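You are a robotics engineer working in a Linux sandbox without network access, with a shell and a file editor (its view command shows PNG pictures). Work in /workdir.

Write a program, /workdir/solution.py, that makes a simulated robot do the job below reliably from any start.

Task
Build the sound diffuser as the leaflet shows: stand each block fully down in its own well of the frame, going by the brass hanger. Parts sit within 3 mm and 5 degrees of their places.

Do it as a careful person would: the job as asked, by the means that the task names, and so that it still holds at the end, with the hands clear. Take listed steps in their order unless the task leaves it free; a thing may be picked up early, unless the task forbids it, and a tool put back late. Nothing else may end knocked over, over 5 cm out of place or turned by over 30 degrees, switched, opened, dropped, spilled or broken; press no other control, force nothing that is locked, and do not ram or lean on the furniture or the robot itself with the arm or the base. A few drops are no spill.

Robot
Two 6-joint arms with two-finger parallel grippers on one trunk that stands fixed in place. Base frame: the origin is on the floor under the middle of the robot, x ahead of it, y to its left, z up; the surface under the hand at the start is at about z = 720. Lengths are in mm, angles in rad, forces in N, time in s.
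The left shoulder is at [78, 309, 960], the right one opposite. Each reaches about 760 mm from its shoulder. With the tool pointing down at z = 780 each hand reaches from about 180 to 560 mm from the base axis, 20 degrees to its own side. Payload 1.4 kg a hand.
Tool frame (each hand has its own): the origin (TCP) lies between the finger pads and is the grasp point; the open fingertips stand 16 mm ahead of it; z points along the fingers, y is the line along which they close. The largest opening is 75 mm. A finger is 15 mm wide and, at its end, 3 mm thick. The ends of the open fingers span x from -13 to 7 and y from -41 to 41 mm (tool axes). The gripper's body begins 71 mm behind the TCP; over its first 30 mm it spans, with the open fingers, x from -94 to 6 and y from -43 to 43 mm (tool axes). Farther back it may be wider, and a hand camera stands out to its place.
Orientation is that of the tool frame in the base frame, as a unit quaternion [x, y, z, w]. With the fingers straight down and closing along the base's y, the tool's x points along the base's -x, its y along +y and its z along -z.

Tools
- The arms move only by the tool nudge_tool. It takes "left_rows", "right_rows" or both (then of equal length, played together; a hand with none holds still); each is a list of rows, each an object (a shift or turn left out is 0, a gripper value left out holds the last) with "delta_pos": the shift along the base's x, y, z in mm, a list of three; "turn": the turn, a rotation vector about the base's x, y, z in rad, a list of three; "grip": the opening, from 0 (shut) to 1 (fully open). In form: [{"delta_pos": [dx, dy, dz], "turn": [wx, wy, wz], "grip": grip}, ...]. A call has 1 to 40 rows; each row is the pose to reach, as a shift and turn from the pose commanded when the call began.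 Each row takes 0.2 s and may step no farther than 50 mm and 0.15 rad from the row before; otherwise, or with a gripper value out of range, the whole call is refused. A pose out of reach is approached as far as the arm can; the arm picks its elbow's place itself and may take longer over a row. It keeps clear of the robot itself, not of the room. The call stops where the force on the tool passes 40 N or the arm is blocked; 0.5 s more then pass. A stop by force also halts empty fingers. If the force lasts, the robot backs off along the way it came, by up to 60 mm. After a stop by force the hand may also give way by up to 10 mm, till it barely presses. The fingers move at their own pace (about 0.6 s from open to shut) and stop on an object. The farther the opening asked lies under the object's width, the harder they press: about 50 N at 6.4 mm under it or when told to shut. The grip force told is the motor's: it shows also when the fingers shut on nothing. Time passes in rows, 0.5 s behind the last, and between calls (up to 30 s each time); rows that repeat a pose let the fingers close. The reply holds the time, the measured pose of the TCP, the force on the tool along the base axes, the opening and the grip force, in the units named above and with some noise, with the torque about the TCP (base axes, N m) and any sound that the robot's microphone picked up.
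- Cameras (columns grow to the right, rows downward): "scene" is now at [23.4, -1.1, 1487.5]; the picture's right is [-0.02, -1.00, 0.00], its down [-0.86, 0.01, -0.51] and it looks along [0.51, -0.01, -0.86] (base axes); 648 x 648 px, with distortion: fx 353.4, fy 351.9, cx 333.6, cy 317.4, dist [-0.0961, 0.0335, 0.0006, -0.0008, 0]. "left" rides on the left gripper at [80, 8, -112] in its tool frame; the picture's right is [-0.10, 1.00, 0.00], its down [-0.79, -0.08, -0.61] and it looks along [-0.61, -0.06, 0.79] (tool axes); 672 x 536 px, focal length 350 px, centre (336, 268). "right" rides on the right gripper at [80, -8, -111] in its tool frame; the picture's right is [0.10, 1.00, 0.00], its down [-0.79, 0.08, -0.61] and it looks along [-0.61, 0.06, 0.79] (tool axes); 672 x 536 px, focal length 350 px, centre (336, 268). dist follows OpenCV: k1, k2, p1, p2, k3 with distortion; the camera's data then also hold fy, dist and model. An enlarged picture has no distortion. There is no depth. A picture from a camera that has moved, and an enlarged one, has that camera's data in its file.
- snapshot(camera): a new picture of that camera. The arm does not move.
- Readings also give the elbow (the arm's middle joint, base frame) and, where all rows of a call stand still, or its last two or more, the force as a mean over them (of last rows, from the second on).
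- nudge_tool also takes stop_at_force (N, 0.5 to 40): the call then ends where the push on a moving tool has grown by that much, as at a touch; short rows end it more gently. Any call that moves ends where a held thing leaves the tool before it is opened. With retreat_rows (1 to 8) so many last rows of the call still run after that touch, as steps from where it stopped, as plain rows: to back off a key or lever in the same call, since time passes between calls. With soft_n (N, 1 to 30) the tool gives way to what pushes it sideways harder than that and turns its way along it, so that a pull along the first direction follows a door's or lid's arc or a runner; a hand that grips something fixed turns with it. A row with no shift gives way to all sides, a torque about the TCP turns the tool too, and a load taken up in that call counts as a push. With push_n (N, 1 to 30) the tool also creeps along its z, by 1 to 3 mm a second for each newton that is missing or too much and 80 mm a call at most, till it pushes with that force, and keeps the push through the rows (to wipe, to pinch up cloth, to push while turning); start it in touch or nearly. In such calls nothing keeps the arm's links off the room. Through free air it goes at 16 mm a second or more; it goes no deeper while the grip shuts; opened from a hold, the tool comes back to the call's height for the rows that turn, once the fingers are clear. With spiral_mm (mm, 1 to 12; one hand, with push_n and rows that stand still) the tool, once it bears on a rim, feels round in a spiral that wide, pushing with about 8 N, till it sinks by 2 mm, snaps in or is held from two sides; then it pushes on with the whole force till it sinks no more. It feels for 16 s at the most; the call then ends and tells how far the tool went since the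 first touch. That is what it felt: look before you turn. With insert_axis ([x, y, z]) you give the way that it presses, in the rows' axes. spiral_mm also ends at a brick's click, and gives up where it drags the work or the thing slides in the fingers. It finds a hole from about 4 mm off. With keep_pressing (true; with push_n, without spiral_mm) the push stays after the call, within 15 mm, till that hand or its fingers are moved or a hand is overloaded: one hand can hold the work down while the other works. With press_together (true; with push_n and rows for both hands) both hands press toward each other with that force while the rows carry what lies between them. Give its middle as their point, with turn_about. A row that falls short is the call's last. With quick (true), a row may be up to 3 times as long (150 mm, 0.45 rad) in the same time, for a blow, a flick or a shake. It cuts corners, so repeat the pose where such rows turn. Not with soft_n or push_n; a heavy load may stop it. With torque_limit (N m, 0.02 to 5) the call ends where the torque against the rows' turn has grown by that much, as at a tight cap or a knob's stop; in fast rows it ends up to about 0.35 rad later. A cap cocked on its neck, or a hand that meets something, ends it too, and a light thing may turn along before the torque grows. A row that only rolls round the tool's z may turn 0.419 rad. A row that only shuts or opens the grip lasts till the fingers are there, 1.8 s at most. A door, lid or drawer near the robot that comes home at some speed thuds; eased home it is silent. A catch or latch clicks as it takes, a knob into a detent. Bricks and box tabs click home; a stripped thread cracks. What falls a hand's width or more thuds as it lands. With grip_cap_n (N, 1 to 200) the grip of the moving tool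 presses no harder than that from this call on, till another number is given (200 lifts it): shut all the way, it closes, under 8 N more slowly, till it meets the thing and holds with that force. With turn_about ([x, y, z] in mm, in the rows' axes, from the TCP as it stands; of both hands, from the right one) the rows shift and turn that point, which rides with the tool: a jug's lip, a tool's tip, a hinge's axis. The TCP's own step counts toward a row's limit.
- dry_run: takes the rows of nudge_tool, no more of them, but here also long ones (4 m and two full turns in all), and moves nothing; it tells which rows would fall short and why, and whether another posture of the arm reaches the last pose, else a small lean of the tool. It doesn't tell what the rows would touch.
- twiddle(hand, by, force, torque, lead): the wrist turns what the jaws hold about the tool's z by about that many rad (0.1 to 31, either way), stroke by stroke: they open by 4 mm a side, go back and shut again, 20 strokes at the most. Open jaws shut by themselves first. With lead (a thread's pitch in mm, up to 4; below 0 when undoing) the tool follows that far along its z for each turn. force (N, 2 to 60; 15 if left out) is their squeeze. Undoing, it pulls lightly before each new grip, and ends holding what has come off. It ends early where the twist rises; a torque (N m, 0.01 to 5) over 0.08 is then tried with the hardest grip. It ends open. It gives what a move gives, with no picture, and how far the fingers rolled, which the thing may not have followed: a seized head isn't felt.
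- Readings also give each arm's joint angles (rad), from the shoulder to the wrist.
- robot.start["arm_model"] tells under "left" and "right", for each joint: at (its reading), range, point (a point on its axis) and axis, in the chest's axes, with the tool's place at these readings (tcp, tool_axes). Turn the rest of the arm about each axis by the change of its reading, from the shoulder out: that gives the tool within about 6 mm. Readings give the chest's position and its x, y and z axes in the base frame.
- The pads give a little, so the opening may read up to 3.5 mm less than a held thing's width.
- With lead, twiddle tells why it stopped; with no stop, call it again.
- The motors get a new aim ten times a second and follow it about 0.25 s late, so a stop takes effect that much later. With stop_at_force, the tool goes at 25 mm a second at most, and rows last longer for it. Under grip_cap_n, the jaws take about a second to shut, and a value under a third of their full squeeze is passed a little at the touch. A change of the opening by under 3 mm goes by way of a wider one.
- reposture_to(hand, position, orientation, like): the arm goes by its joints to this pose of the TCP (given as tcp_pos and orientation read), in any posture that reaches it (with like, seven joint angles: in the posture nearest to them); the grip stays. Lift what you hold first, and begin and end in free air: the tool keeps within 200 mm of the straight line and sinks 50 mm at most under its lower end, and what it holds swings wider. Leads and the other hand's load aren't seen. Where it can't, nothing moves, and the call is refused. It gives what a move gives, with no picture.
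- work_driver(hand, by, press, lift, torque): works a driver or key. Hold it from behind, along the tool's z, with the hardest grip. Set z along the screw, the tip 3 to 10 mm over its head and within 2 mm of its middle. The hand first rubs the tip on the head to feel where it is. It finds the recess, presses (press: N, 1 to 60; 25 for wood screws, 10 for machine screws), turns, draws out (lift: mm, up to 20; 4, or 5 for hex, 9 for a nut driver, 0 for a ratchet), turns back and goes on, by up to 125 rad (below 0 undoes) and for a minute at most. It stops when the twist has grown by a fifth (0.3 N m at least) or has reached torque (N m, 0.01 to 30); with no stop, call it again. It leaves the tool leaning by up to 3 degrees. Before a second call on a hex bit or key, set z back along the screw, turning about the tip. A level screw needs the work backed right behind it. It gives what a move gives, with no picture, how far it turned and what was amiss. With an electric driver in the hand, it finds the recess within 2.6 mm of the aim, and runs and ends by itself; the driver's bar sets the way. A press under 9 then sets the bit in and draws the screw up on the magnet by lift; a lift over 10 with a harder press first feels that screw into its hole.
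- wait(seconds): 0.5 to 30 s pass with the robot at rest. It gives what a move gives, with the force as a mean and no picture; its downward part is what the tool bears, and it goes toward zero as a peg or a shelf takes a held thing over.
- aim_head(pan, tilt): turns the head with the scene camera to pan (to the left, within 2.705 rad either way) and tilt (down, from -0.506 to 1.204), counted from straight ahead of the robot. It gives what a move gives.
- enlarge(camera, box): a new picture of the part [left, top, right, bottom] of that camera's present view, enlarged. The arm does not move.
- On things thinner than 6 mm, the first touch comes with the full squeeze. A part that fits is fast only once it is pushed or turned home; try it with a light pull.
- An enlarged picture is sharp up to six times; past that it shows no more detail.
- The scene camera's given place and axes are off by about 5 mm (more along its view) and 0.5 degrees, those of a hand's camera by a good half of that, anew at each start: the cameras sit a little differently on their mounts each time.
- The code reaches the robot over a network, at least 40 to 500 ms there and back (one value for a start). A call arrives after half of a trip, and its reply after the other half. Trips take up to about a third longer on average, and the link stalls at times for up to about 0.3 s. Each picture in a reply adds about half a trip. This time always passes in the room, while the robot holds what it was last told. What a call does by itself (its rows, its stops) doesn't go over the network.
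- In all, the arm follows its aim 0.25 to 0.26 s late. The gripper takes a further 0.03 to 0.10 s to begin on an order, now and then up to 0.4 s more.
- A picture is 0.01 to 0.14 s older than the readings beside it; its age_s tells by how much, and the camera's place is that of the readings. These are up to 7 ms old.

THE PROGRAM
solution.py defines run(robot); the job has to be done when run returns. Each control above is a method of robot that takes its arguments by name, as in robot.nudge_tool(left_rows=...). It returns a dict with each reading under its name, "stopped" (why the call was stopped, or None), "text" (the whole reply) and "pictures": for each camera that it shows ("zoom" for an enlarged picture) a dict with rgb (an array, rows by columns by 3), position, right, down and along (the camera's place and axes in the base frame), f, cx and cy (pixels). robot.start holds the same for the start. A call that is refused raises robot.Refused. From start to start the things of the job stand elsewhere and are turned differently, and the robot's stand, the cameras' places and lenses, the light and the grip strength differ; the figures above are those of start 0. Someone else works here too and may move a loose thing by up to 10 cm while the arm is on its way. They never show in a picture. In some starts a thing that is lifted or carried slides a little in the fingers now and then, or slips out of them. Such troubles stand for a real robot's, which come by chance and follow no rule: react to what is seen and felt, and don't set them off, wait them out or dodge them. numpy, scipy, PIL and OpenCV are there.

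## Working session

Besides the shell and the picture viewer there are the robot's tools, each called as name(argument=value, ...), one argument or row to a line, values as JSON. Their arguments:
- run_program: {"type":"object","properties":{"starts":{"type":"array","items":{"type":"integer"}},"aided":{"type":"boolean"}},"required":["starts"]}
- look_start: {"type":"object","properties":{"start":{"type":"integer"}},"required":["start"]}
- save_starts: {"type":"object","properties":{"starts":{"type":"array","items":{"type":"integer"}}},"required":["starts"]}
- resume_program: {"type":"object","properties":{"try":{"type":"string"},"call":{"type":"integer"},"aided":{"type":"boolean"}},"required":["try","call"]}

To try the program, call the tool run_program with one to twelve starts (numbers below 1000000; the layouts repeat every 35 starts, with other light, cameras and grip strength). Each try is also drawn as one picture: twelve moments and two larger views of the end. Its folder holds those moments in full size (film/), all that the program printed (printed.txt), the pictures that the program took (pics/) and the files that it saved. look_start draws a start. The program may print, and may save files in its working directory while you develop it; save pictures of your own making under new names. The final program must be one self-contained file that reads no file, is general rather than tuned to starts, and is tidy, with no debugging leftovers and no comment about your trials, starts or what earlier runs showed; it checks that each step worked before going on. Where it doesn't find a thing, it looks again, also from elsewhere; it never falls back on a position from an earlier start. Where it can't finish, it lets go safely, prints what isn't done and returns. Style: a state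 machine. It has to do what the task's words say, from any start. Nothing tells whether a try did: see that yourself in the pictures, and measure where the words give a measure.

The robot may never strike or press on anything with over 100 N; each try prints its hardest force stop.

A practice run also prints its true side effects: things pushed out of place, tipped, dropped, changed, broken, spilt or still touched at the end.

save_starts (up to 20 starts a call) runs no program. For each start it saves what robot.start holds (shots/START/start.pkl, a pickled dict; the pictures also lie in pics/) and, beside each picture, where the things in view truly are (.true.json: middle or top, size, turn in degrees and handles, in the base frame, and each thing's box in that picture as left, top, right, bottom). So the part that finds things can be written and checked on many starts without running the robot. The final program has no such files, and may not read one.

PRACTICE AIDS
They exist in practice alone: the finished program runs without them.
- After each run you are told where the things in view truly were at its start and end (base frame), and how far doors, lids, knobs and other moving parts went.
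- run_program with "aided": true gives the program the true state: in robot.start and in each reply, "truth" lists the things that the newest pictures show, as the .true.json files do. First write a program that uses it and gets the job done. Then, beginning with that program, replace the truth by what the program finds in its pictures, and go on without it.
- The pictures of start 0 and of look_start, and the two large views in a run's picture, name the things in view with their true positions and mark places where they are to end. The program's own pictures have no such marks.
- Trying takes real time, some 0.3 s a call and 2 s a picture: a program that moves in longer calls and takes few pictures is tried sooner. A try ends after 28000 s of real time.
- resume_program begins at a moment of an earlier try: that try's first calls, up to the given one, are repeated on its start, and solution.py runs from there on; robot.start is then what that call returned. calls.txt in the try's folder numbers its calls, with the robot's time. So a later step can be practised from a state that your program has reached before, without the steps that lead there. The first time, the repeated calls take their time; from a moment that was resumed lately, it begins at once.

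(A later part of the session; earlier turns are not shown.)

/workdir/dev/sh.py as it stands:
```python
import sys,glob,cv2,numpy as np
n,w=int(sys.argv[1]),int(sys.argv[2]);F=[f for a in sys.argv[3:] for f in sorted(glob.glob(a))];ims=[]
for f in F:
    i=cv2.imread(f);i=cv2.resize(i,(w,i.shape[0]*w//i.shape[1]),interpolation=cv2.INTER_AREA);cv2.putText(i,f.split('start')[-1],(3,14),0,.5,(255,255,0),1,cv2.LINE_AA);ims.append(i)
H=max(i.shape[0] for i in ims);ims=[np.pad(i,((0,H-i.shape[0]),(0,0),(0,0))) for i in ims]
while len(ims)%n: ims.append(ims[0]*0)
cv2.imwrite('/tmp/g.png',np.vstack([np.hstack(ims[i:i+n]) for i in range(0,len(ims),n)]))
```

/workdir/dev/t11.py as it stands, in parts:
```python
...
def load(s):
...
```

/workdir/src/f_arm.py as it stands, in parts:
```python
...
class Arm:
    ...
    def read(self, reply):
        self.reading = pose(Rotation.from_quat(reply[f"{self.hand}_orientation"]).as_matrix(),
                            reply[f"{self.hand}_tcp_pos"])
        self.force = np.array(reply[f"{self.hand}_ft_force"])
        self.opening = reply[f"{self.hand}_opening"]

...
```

View /tmp/g.png

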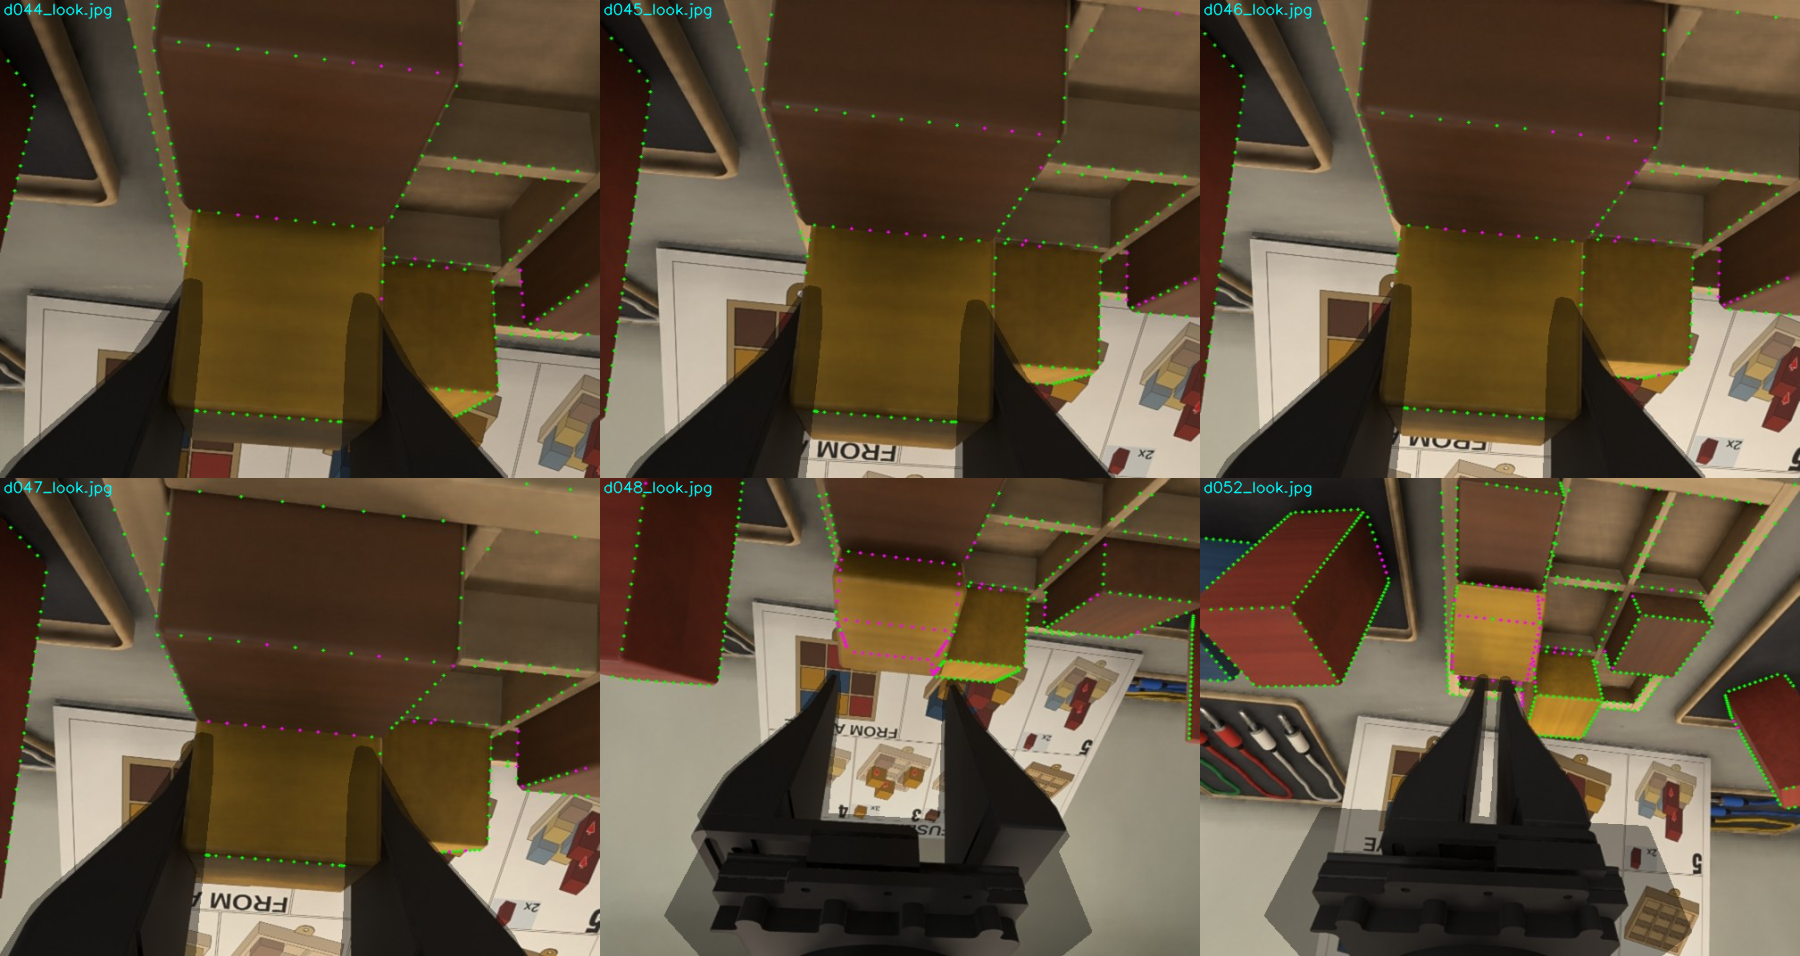

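```bash
cd /workdir/runs/010_start0; python3 ../../dev/sh.py 2 800 d041_look.jpg d042_look.jpg d043_look.jpg d044_look.jpg; ls pics | head -5; ls pics | wc -l; ls | grep -v jpg
```

```text
000_left.json
000_left.png
000_right.json
000_right.png
000_scene.json
294
calls.txt
film
film.png
log.txt
pics
printed.txt
solution.py
```

View /tmp/g.png

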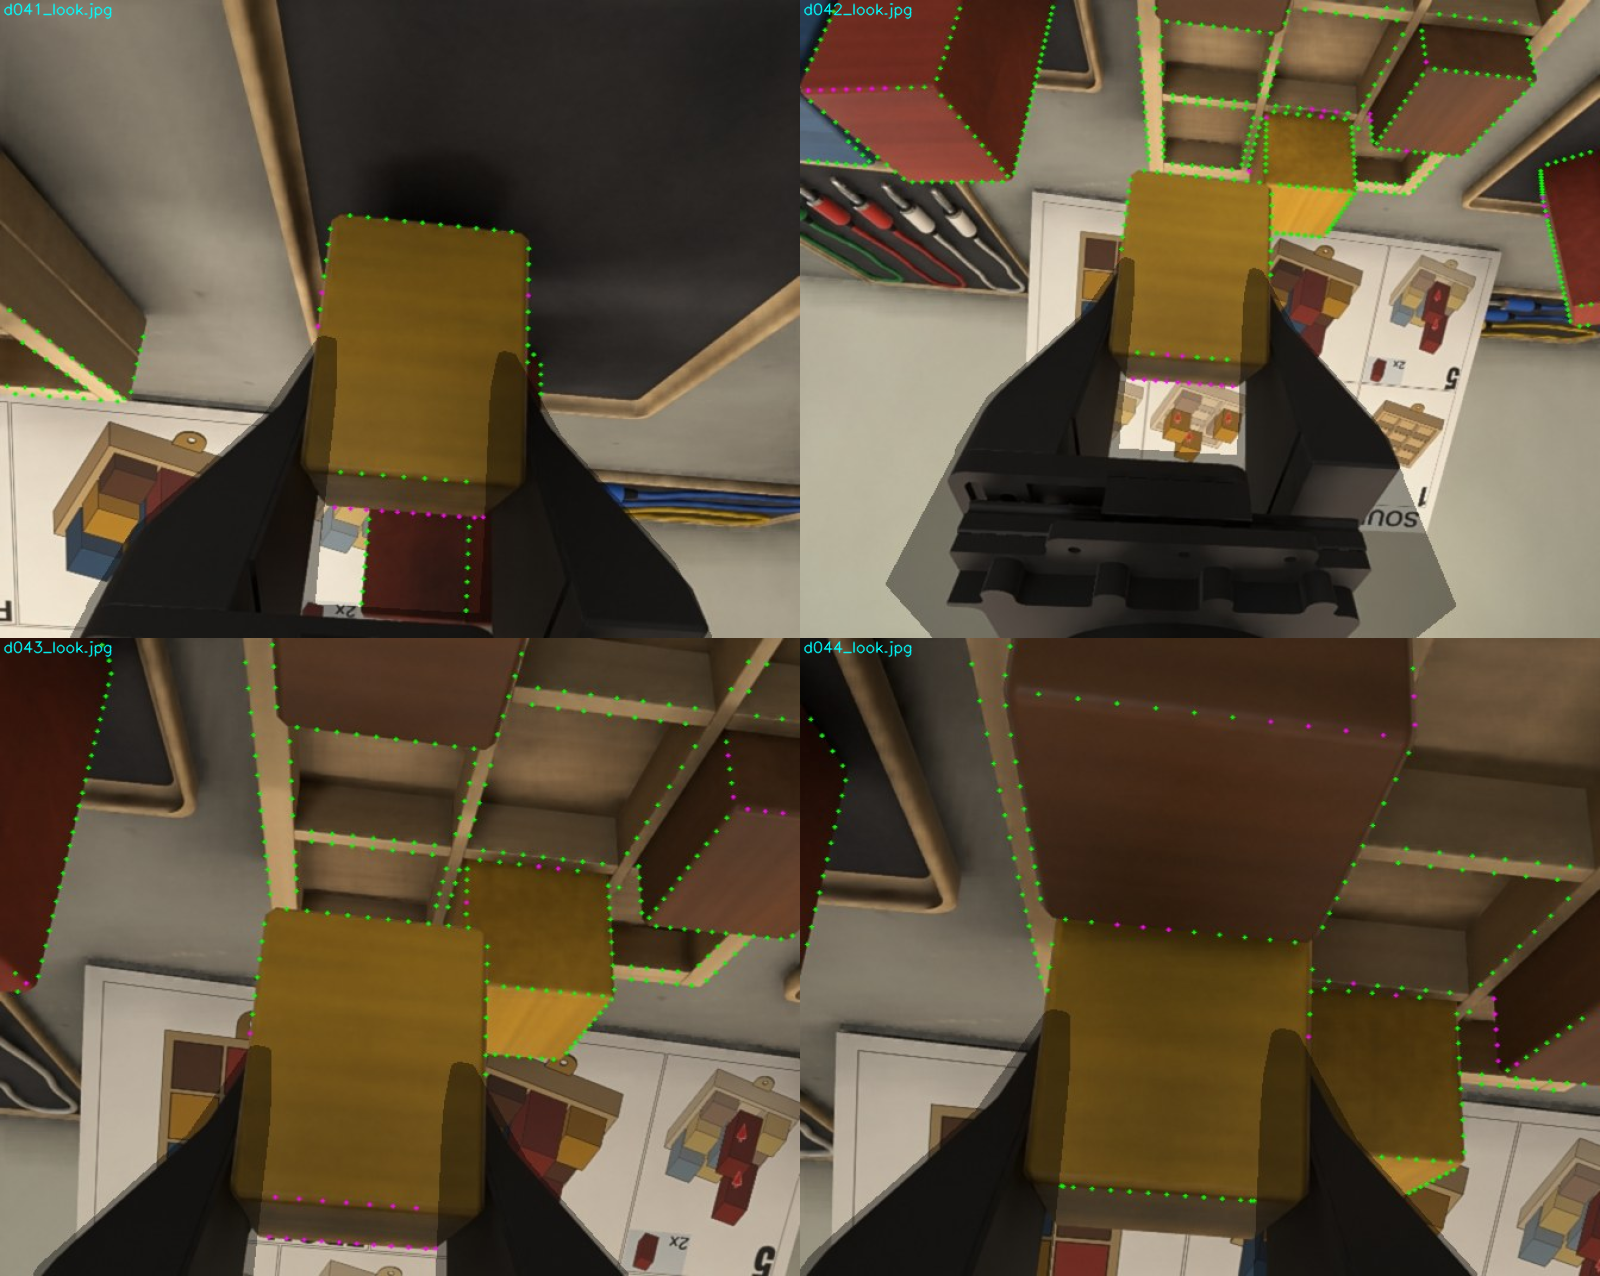

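```bash
cd /workdir; grep -n -E "plan|release|STOP|TEXT|gone|found" runs/010_start1/log.txt | cut -c1-150 | tail -n +10
```

```text
16:    6 plan right brown->(0, 1) (l20 d5.0 x0.0 dr2 c1.5)
22:   31 plan right brown->(0, 1) (l20 d5.0 x0.0 dr2 c1.5)
37:   58 release 2.17 [-6.4 -3.2  0.4]
43:   66 plan right brown->(-1, -1) (l25 d8.0 x0.0 dr6 c1.6)
58:   96 release 5.02 [ 0.7 -0.4  3.1]
64:  103 plan right yellow->(1, 0) (l30 d20.0 x0.0 dr0 c0.5)
79:  134 release 0.66 [-0.1 -0.3  1.4]
85:  141 plan right yellow->(0, -1) (l15 d20.0 x0.0 dr0 c0.1)
100:  171 release 0.51 [-2.5 -0.7  0.1]
106:  179 plan right yellow->(-1, 1) (l35 d20.0 x0.0 dr0 c1.0)
122:  210 release -0.92 [1.7 1.1 0.4]
128:  217 plan right blue->(1, -1) (l30 d8.0 x0.0 dr8 c2.2)
143:  249 release 6.90 [-7.2 -2.4 -0.5]
149:  256 plan left blue->[340.  10. 760.] (l10 d20.0 x0.0 dr0 c4.1)
155:  275 plan left blue->[340.  10. 760.] (l10 d20.0 x0.0 dr0 c4.1)
167:  297 release -19.81 [-1.7  0.7  4.6]
172:  305 plan right blue->(0, 0) (l20 d8.0 x0.0 dr8 c1.5)
187:  335 release 3.69 [-6.5 -1.7 -0.9]
193:  342 plan right red->(1, 1) (l35 d20.0 x0.0 dr0 c0.8)
211:  378 release 6.00 [-1.8 -1.4 10.3]
215:  386 gone red (1, 1) 0.08 93
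216:  386 found red [626.4 -33.5 767.6] 49.99 None 0.64
219:  386 plan left red->(-1, 0) (l45 d8.0 x0.0 dr6 c3.1)
362:  632 release 8.75 [-0.8  1.   1.5]
```

```bash
cd /workdir; sed -n 193,250p runs/010_start1/log.txt | cut -c1-200; echo ...; tail -n 22 runs/010_start1/log.txt | cut -c1-200
```

```text
  342 plan right red->(1, 1) (l35 d20.0 x0.0 dr0 c0.8)
  342 == APPROACH
  348 d077 f350 s0.5 wo96 ye100 br92 ye100 *re100 bl28 re85 bl88
  350 d078 f350 s0.9 wo96 ye100 br98 *re100 bl59 bl88
  350 == GRASP
  354 at grasp [-0.   0.2 -0.7  0.1 -0.  -0.3]
  356 d079 f472 s1.0 *wo100 ye100 br100 *re86 bl71 bl86 G [-0.6 -0.  29.3] 34.69
  356 == CARRY
  356 carry right red->(1, 1) (l35 d20.7 x-0.6 dr0 c0.4)
  361 d080 f350 s0.8 *wo100 ye79 *re82 bl52 re99 G [-0.8 -0.2 29.3] 34.69 foot [ 1.4  3.6 84.6] rot [ 0.3 -0.5  0.7]
  361 == INSERT
  363 d081 f556 s0.8 *wo100 ye89 *re83 bl28 re100 bl80 G [-0.7 -0.1 29.2] 34.72 foot [-6.6 -1.4 69.7] rot [-0.4  1.2  0.3]
  365 d082 f555 s0.1 *wo100 ye73 *re82 bl32 re100 G [-0.9 -0.1 28.8] 35.30 foot [ 0.  -0.2 75.2] rot [-0.3  0.6  0. ]
  369 d083 f555 s0.5 ye56 br79 *re82 bl58 G [-0.6 -0.1 37.4] 34.34 foot [ 3.   0.9 -1.5] rot [ 0.5 -1.1 -0.1]
  372 d084 f586 s0.4 ye58 br80 *re82 bl54 G [-0.5 -0.1 37.4] 34.42 foot [2.4 0.7 5.7] rot [ 0.3 -0.5 -0.1]
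  374 d085 f586 s0.2 br83 *re86 bl53 G [-0.7 -0.1 37.5] 34.09 foot [ 0.3 -0.5  2.6] rot [ 0.2 -0.4 -0.1]
  376 d086 f586 s0.4 br80 *re84 bl52 G [-1.  -0.2 37.6] 34.13 foot [-2.6 -1.8 -9.3] rot [-0.4  0.7 -0.1]
  378 == RELEASE
  378 release 6.00 [-1.8 -1.4 10.3]
  381 d087 f350 s0.9 ye100 *re0 bl67 re97 bl62 h -0.06
  381 == CLEAR
  386 == SURVEY
  386 gone red (1, 1) 0.08 93
  386 found red [626.4 -33.5 767.6] 49.99 None 0.64
  386 d088 [] [ 534.5 -103.2  738. ] 1120 wo91 ye66(0.0) ye79(0.3) br75(0.2) br84(-0.0) ye92(-0.1) bl62(0.2) re93 bl61(0.5) re78
  386 == CHOOSE
  386 plan left red->(-1, 0) (l45 d8.0 x0.0 dr6 c3.1)
  386 == APPROACH
  402 d089 f350 s1.1 *re100
  404 d090 f350 s0.2 *re100
  404 == GRASP
  407 at grasp [ 0.8 -0.7  0.5 -0.1 -0.3  0.1]
  410 d091 f502 s0.0 *re83 G [ 1.4 -0.1 47. ] 44.47
  410 == CARRY
  410 carry left red->(-1, 0) (l44 d3.0 x1.4 dr2 c1.1)
  415 d092 f350 s0.0 bl46 *re90 G [ 1.4 -0.  42.2] 43.83 foot [ 5.5  1.4 86.5] rot [-0.6 -1.   1.1]
  415 == INSERT
  417 d093 f628 s1.2 bl38 *re100 G [ 1.5  0.1 41.6] 45.60 foot [ 1.1  7.  71.8] rot [2.1 0.5 0.3]
  417 == CLEAR
  422 == SURVEY
  422 d094 [] [ 534.4 -103.1  738. ] 1121 wo91 ye60(-0.0) ye77(0.4) br79(0.2) br84(-0.1) ye92(-0.1) bl61(0.2) re0 bl58(0.5) re77
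  422 == CHOOSE
  422 == CARRY
  422 carry left red->(-1, 0) (l46 d8.4 x1.5 dr8 c1.5)
  430 d095 f350 s0.9 bl46 *re93 G [ 1.   0.1 41.9] 44.61 foot [-0.4  2.2 84.9] rot [-0.2 -0.7  0.3]
  430 == INSERT
  432 d096 f629 s0.2 bl39 *re100 G [ 1.2  0.2 41.5] 45.90 foot [-0.1  3.  76.2] rot [1.7 0.3 0.1]
  432 == CLEAR
  437 == SURVEY
  437 d097 [] [ 534.5 -103.1  738. ] 1122 wo90 ye62(-0.1) ye71(0.5) br77(0.2) br84(-0.2) ye91(-0.2) bl61(0.3) re0 bl58(0.5) re75
  437 == CHOOSE
  437 == CARRY
  437 carry left red->(-1, 0) (l46 d8.5 x1.2 dr8 c1.6)
  445 d098 f350 s0.0 bl47 *re96 G [ 1.   0.2 41.9] 44.90 foot [ 0.6 -1.3 85.2] rot [-0.6 -0.5  0.5]
  445 == INSERT
  446 d099 f629 s0.7 bl38 *re100 G [ 1.3  0.2 41.5] 45.98 foot [-2.   3.5 74.2] rot [1.4 0.5 0. ]
  446 == CLEAR
  452 == SURVEY
...
  606 == INSERT
  608 d133 f620 s0.0 bl36 *re100 G [ 2.1  0.2 41.4] 46.11 foot [-0.4  0.4 76.8] rot [0.9 0.3 0. ]
  608 == CLEAR
  613 == SURVEY
  613 d134 [] [ 534.4 -103.1  738. ] 1122 wo90 ye65(-0.2) ye73(0.7) br79(0.1) br84(-0.3) ye92(-0.4) bl61(0.4) re0 bl58(0.3) re78
  613 == CHOOSE
  613 == CARRY
  613 carry left red->(-1, 0) (l46 d8.6 x2.1 dr8 c1.6)
  620 d135 f350 s0.0 bl51 *re98 G [ 1.9  0.2 41.7] 44.96 foot [ 0.4 -1.1 85.8] rot [-0.3 -0.8  0.5]
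  620 == INSERT
  622 d136 f628 s0.6 bl39 *re100 bl76 G [ 2.2  0.2 41.4] 45.99 foot [-3.4  2.8 74.5] rot [1.4 0.6 0. ]
  626 d137 f580 s0.7 ye100 bl100 *re97 bl43 G [ 2.8  0.  41.4] 45.74 foot [-4.1  1.5  3.7] rot [ 0.3  0.5 -0.7]
  628 d138 f564 s0.1 ye100 bl94 *re100 bl56 G [ 3.1 -0.  41.4] 45.83 foot [-1.5  1.1  2.3] rot [ 0.1  0.1 -0.6]
  630 d139 f546 s0.3 ye100 bl100 *re90 bl61 G [ 3.3 -0.1 41.4] 45.76 foot [ 0.5  0.2 -7.4] rot [ 0.  -0.  -0.6]
  632 == RELEASE
  632 release 8.75 [-0.8  1.   1.5]
  634 d140 f350 s1.3 ye100 bl57 *re93 bl38 h 0.12
  634 == CLEAR
  639 == SURVEY
  639 d141 [] [ 534.5 -103.1  738. ] 1122 wo89 ye60(0.0) ye100(0.6) br92(0.1) br84(-0.3) ye92(-0.9) bl61(0.4) re64(0.1) bl37(0.1) re77
  639 == CHOOSE
  639 == GIVE_UP
```

```bash
cd /workdir/runs/010_start1; python3 ../../dev/sh.py 3 560 d082_look.jpg d083_look.jpg d085_look.jpg d086_look.jpg d087_look.jpg d093_look.jpg
```

```text
(no output)
```

View /tmp/g.png

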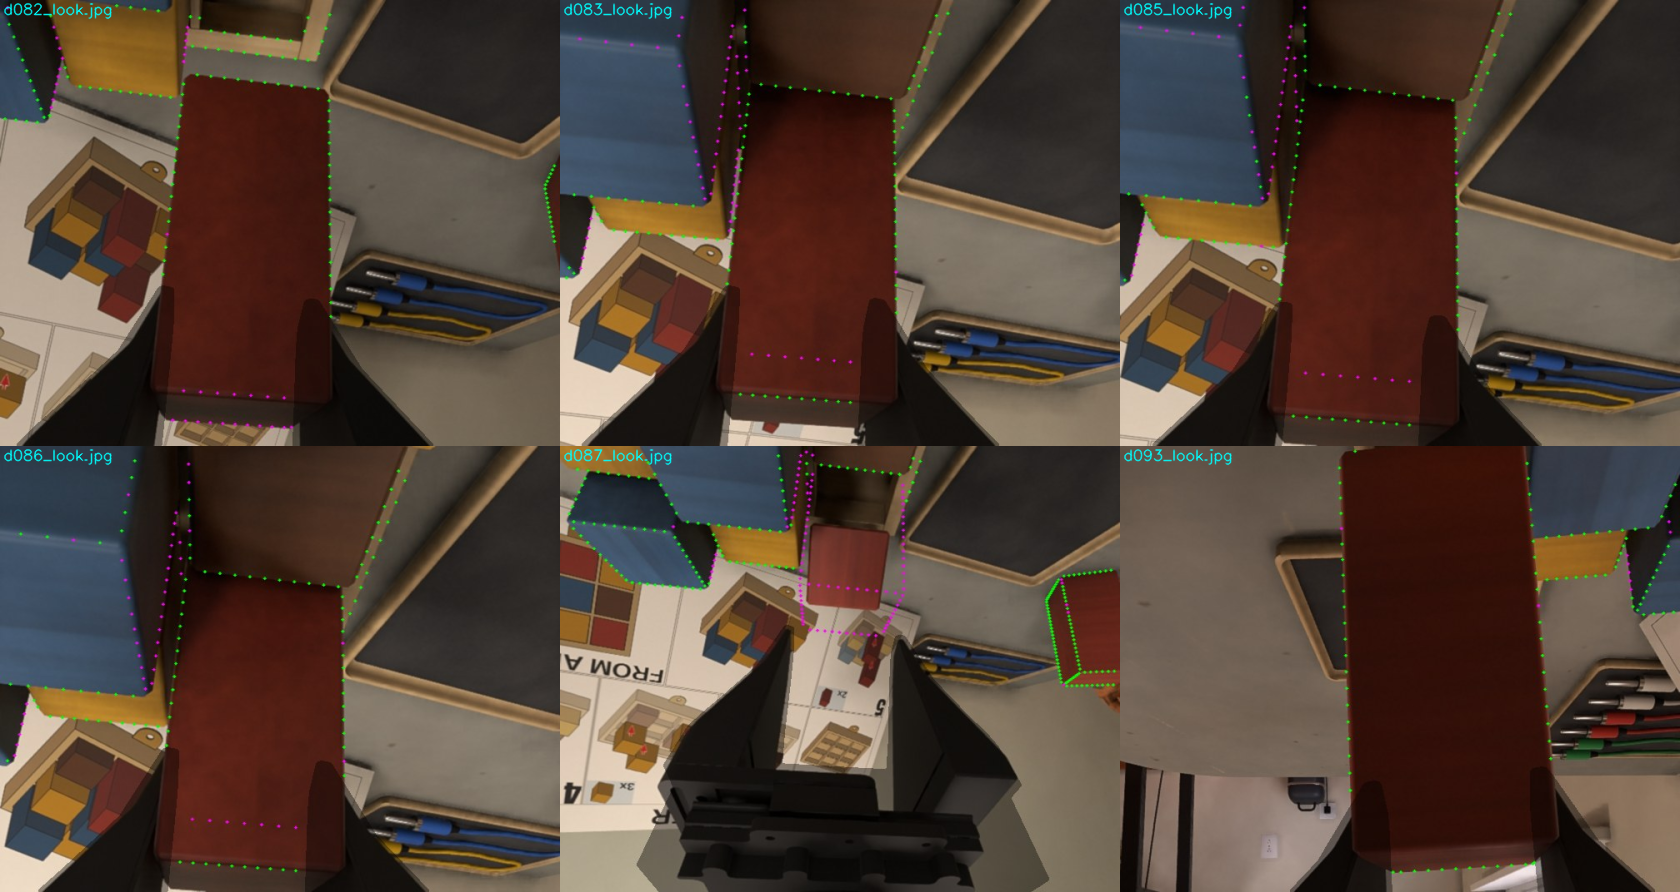

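```bash
cd /workdir; ls runs/010_start1/pics | sed -n 1,40p | tr '\n' ' '; head -c 900 runs/010_start1/calls.txt; df -h /workdir | tail -1; du -sh runs; cat dev/util.py; cat runs/010_start1/pics/003*.json | head -c 600; free -g | head -2; python3 - <<'E'
import pickle
d=pickle.load(open('/workdir/shots/1/start.pkl','rb'));print(d.keys())
import json,glob
print(open(glob.glob('/workdir/shots/1/pics/*scene.true.json')[0]).read()[:700])
E
```

```text
000_left.json 000_left.png 000_right.json 000_right.png 000_scene.json 000_scene.png 002_scene.json 002_scene.png 005_zoom.json 005_zoom.png 007_zoom.json 007_zoom.png 008_zoom.json 008_zoom.png 012_right.json 012_right.png 013_right.json 013_right.png 016_right.json 016_right.png 017_right.json 017_right.png 019_right.json 019_right.png 020_right.json 020_right.png 025_right.json 025_right.png 028_right.json 028_right.png 033_zoom.json 033_zoom.png 036_right.json 036_right.png 038_zoom.json 038_zoom.png 041_zoom.json 041_zoom.png 043_zoom.json 043_zoom.png 1 1.2 s aim_head
2 1.3 s snapshot
3 3.0 s nudge_tool
4 6.2 s nudge_tool
5 6.3 s enlarge
6 6.5 s enlarge
7 6.7 s enlarge
8 15.4 s nudge_tool
9 18.0 s nudge_tool
10 18.1 s snapshot
11 18.6 s snapshot
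12 22.1 s nudge_tool
13 22.2 s snapshot
14 22.6 s snapshot
15 25.6 s nudge_tool
16 25.7 s snapshot
17 26.1 s snapshot
18 30.8 s nudge_tool
19 32.0 s nudge_tool
20 34.2 s nudge_tool
21 34.4 s snapshot
22 37.3 s nudge_tool
23 37.4 s snapshot
24 40.0 s nudge_tool
25 41.7 s nudge_tool
26 43.0 s nudge_tool
27 43.1 s enlarge
28 48.5 s nudge_tool
29 48.6 s snapshot
30 52.8 s nudge_tool
31 52.9 s enlarge
32 54.6 s nudge_tool
33 54.7 s enlarge
34 56.4 s nudge_tool
35 56.5 s enlarge
36 58.1 s nudge_tool
37 59.6 s nudge_tool
38 61.0 s nudge_tool
39 61.1 s snapshot
40 66.0 s nudge_tool
41 66.1 s enlarge
42 66.3 s enlarge
43 66.5 s enlarge
44 68.9 s nudge_tool
45 73.5 s nudge_tool
46 73.6 s snapshot
47 76./dev/vda        252G  2.3G   79G   3% /
795M	runs
import glob,pickle,time,sys
for f in sorted(glob.glob('/workdir/src/[a-y]_*.py')): exec(compile(open(f).read(),f,'exec'))
np.set_printoptions(precision=2,suppress=True,linewidth=170)
S=[0,1,2,3,4,7,9,10,13,14,17,19]
def from_truth(tr):
    out=[]
    for t in tr:
        if 'diffuser block' in t['name']: out.append(Block(t['name'].split()[0],pose(turned(Z*t['yaw']*DEG),t['centre'])))
        elif 'frame' in t['name']: out.append(Frame(pose(turned(Z*(t['yaw']+90)*DEG),t['centre'])@pose(position=14*X)))
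    return out
def draw(pic,things,k=1):
    im=cv2.resize((pic.rgb*(0.6+0.4*pic.clear[...,None])).clip(0,255).astype('uint8'),None,fx=k,fy=k,interpolation=cv2.INTER_CUBIC)
    for t in things:
        o=in_view(pic,t,things);o=o[o.kinds!=FACE]
        if not len(o):continue
        off,st=find_edges(pic,t.colour,o,3)
        for p,a,b in zip(pic.project(o.points),off,st):
            cv2.circle(im,tuple((((p+.5)*k-.5)*16).astype(int)),16,(0,255,0) if b>.12 and abs(a)<1.5 else (255,0,255),-1,cv2.LINE_AA,4)
    return im
def sheet(ims,n,w=None,path='/tmp/g.png'):
    if w: ims=[cv2.resize(i,(w,i.shape[0]*w//i.shape[1]),interpolation=cv2.INTER_AREA) for i in ims]
    H=max(i.shape[0] for i in ims);W=max(i.shape[1] for i in ims)
    ims=[np.pad(i,((0,H-i.shape[0]),(0,W-i.shape[1]),(0,0))) for i in ims]
    while len(ims)%n: ims.append(ims[0]*0)
    cv2.imwrite(path,np.vstack([np.hstack(ims[i:i+n]) for i in range(0,len(ims),n)])[...,::-1])
def note(*a): pass
note_move=note_look=note
def d6(a,b):
    s,t=difference(a,b);return np.r_[s,t/DEG].round(1)
               total        used        free      shared  buff/cache   available
Mem:               3           0           3           0           0           3
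dict_keys(['stopped', 'text', 'time_s', 'left_tcp_pos', 'left_orientation', 'left_ft_force', 'left_wrist_torque', 'left_opening', 'left_grasp_force', 'left_joint angles', 'left_elbow', 'right_tcp_pos', 'right_orientation', 'right_ft_force', 'right_wrist_torque', 'right_opening', 'right_grasp_force', 'right_joint angles', 'right_elbow', 'chest position', 'chest axes', 'head pan, tilt', 'pictures', 'arm_model'])
{"time_s": 0.0, "things": [{"name": "diffuser frame", "centre": [521.0, -101.0, 738.0], "size": [165.0, 193.0, 36.0], "yaw": -77.0, "tilt": 0, "foot_top_z": [720.0, 756.0], "box": [291, 265, 356, 330]}, {"name": "red diffuser block", "centre": [625.0, 222.0, 770.0], "size": [45.0, 45.0, 100.0], "yaw": 126.0, "tilt": 0, "foot_top_z": [720.0, 820.0], "box": [200, 264, 231, 300]}, {"name": "yellow diffuser block", "centre": [355.0, 140.0, 750.0], "size": [45.0, 45.0, 60.0], "yaw": -34.0, "tilt": 0, "foot_top_z": [720.0, 780.0], "box": [236, 349, 264, 378]}, {"name": "blue diffuser block", "centre": [441.0, 237.0, 760.0], "size": [45.0, 45.0, 80.0], "yaw": 131.0, "tilt": 0, "foot_top_z": [720.0,cat: 'runs/010_start1/pics/003*.json': No such file or directory
```

```bash
cd /workdir; python3 - <<'E'
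import cv2,numpy as np
a=cv2.imread('runs/010_start1/d141_survey.jpg');b=cv2.imread('runs/010_start0/d111_survey.jpg');print(a.shape)
cv2.imwrite('/tmp/g.png',np.hstack([cv2.resize(x[120:440,660:1020],None,fx=2.3,fy=2.3,interpolation=cv2.INTER_CUBIC) for x in (a,b)]))
E
```

```text
(656, 1656, 3)
```

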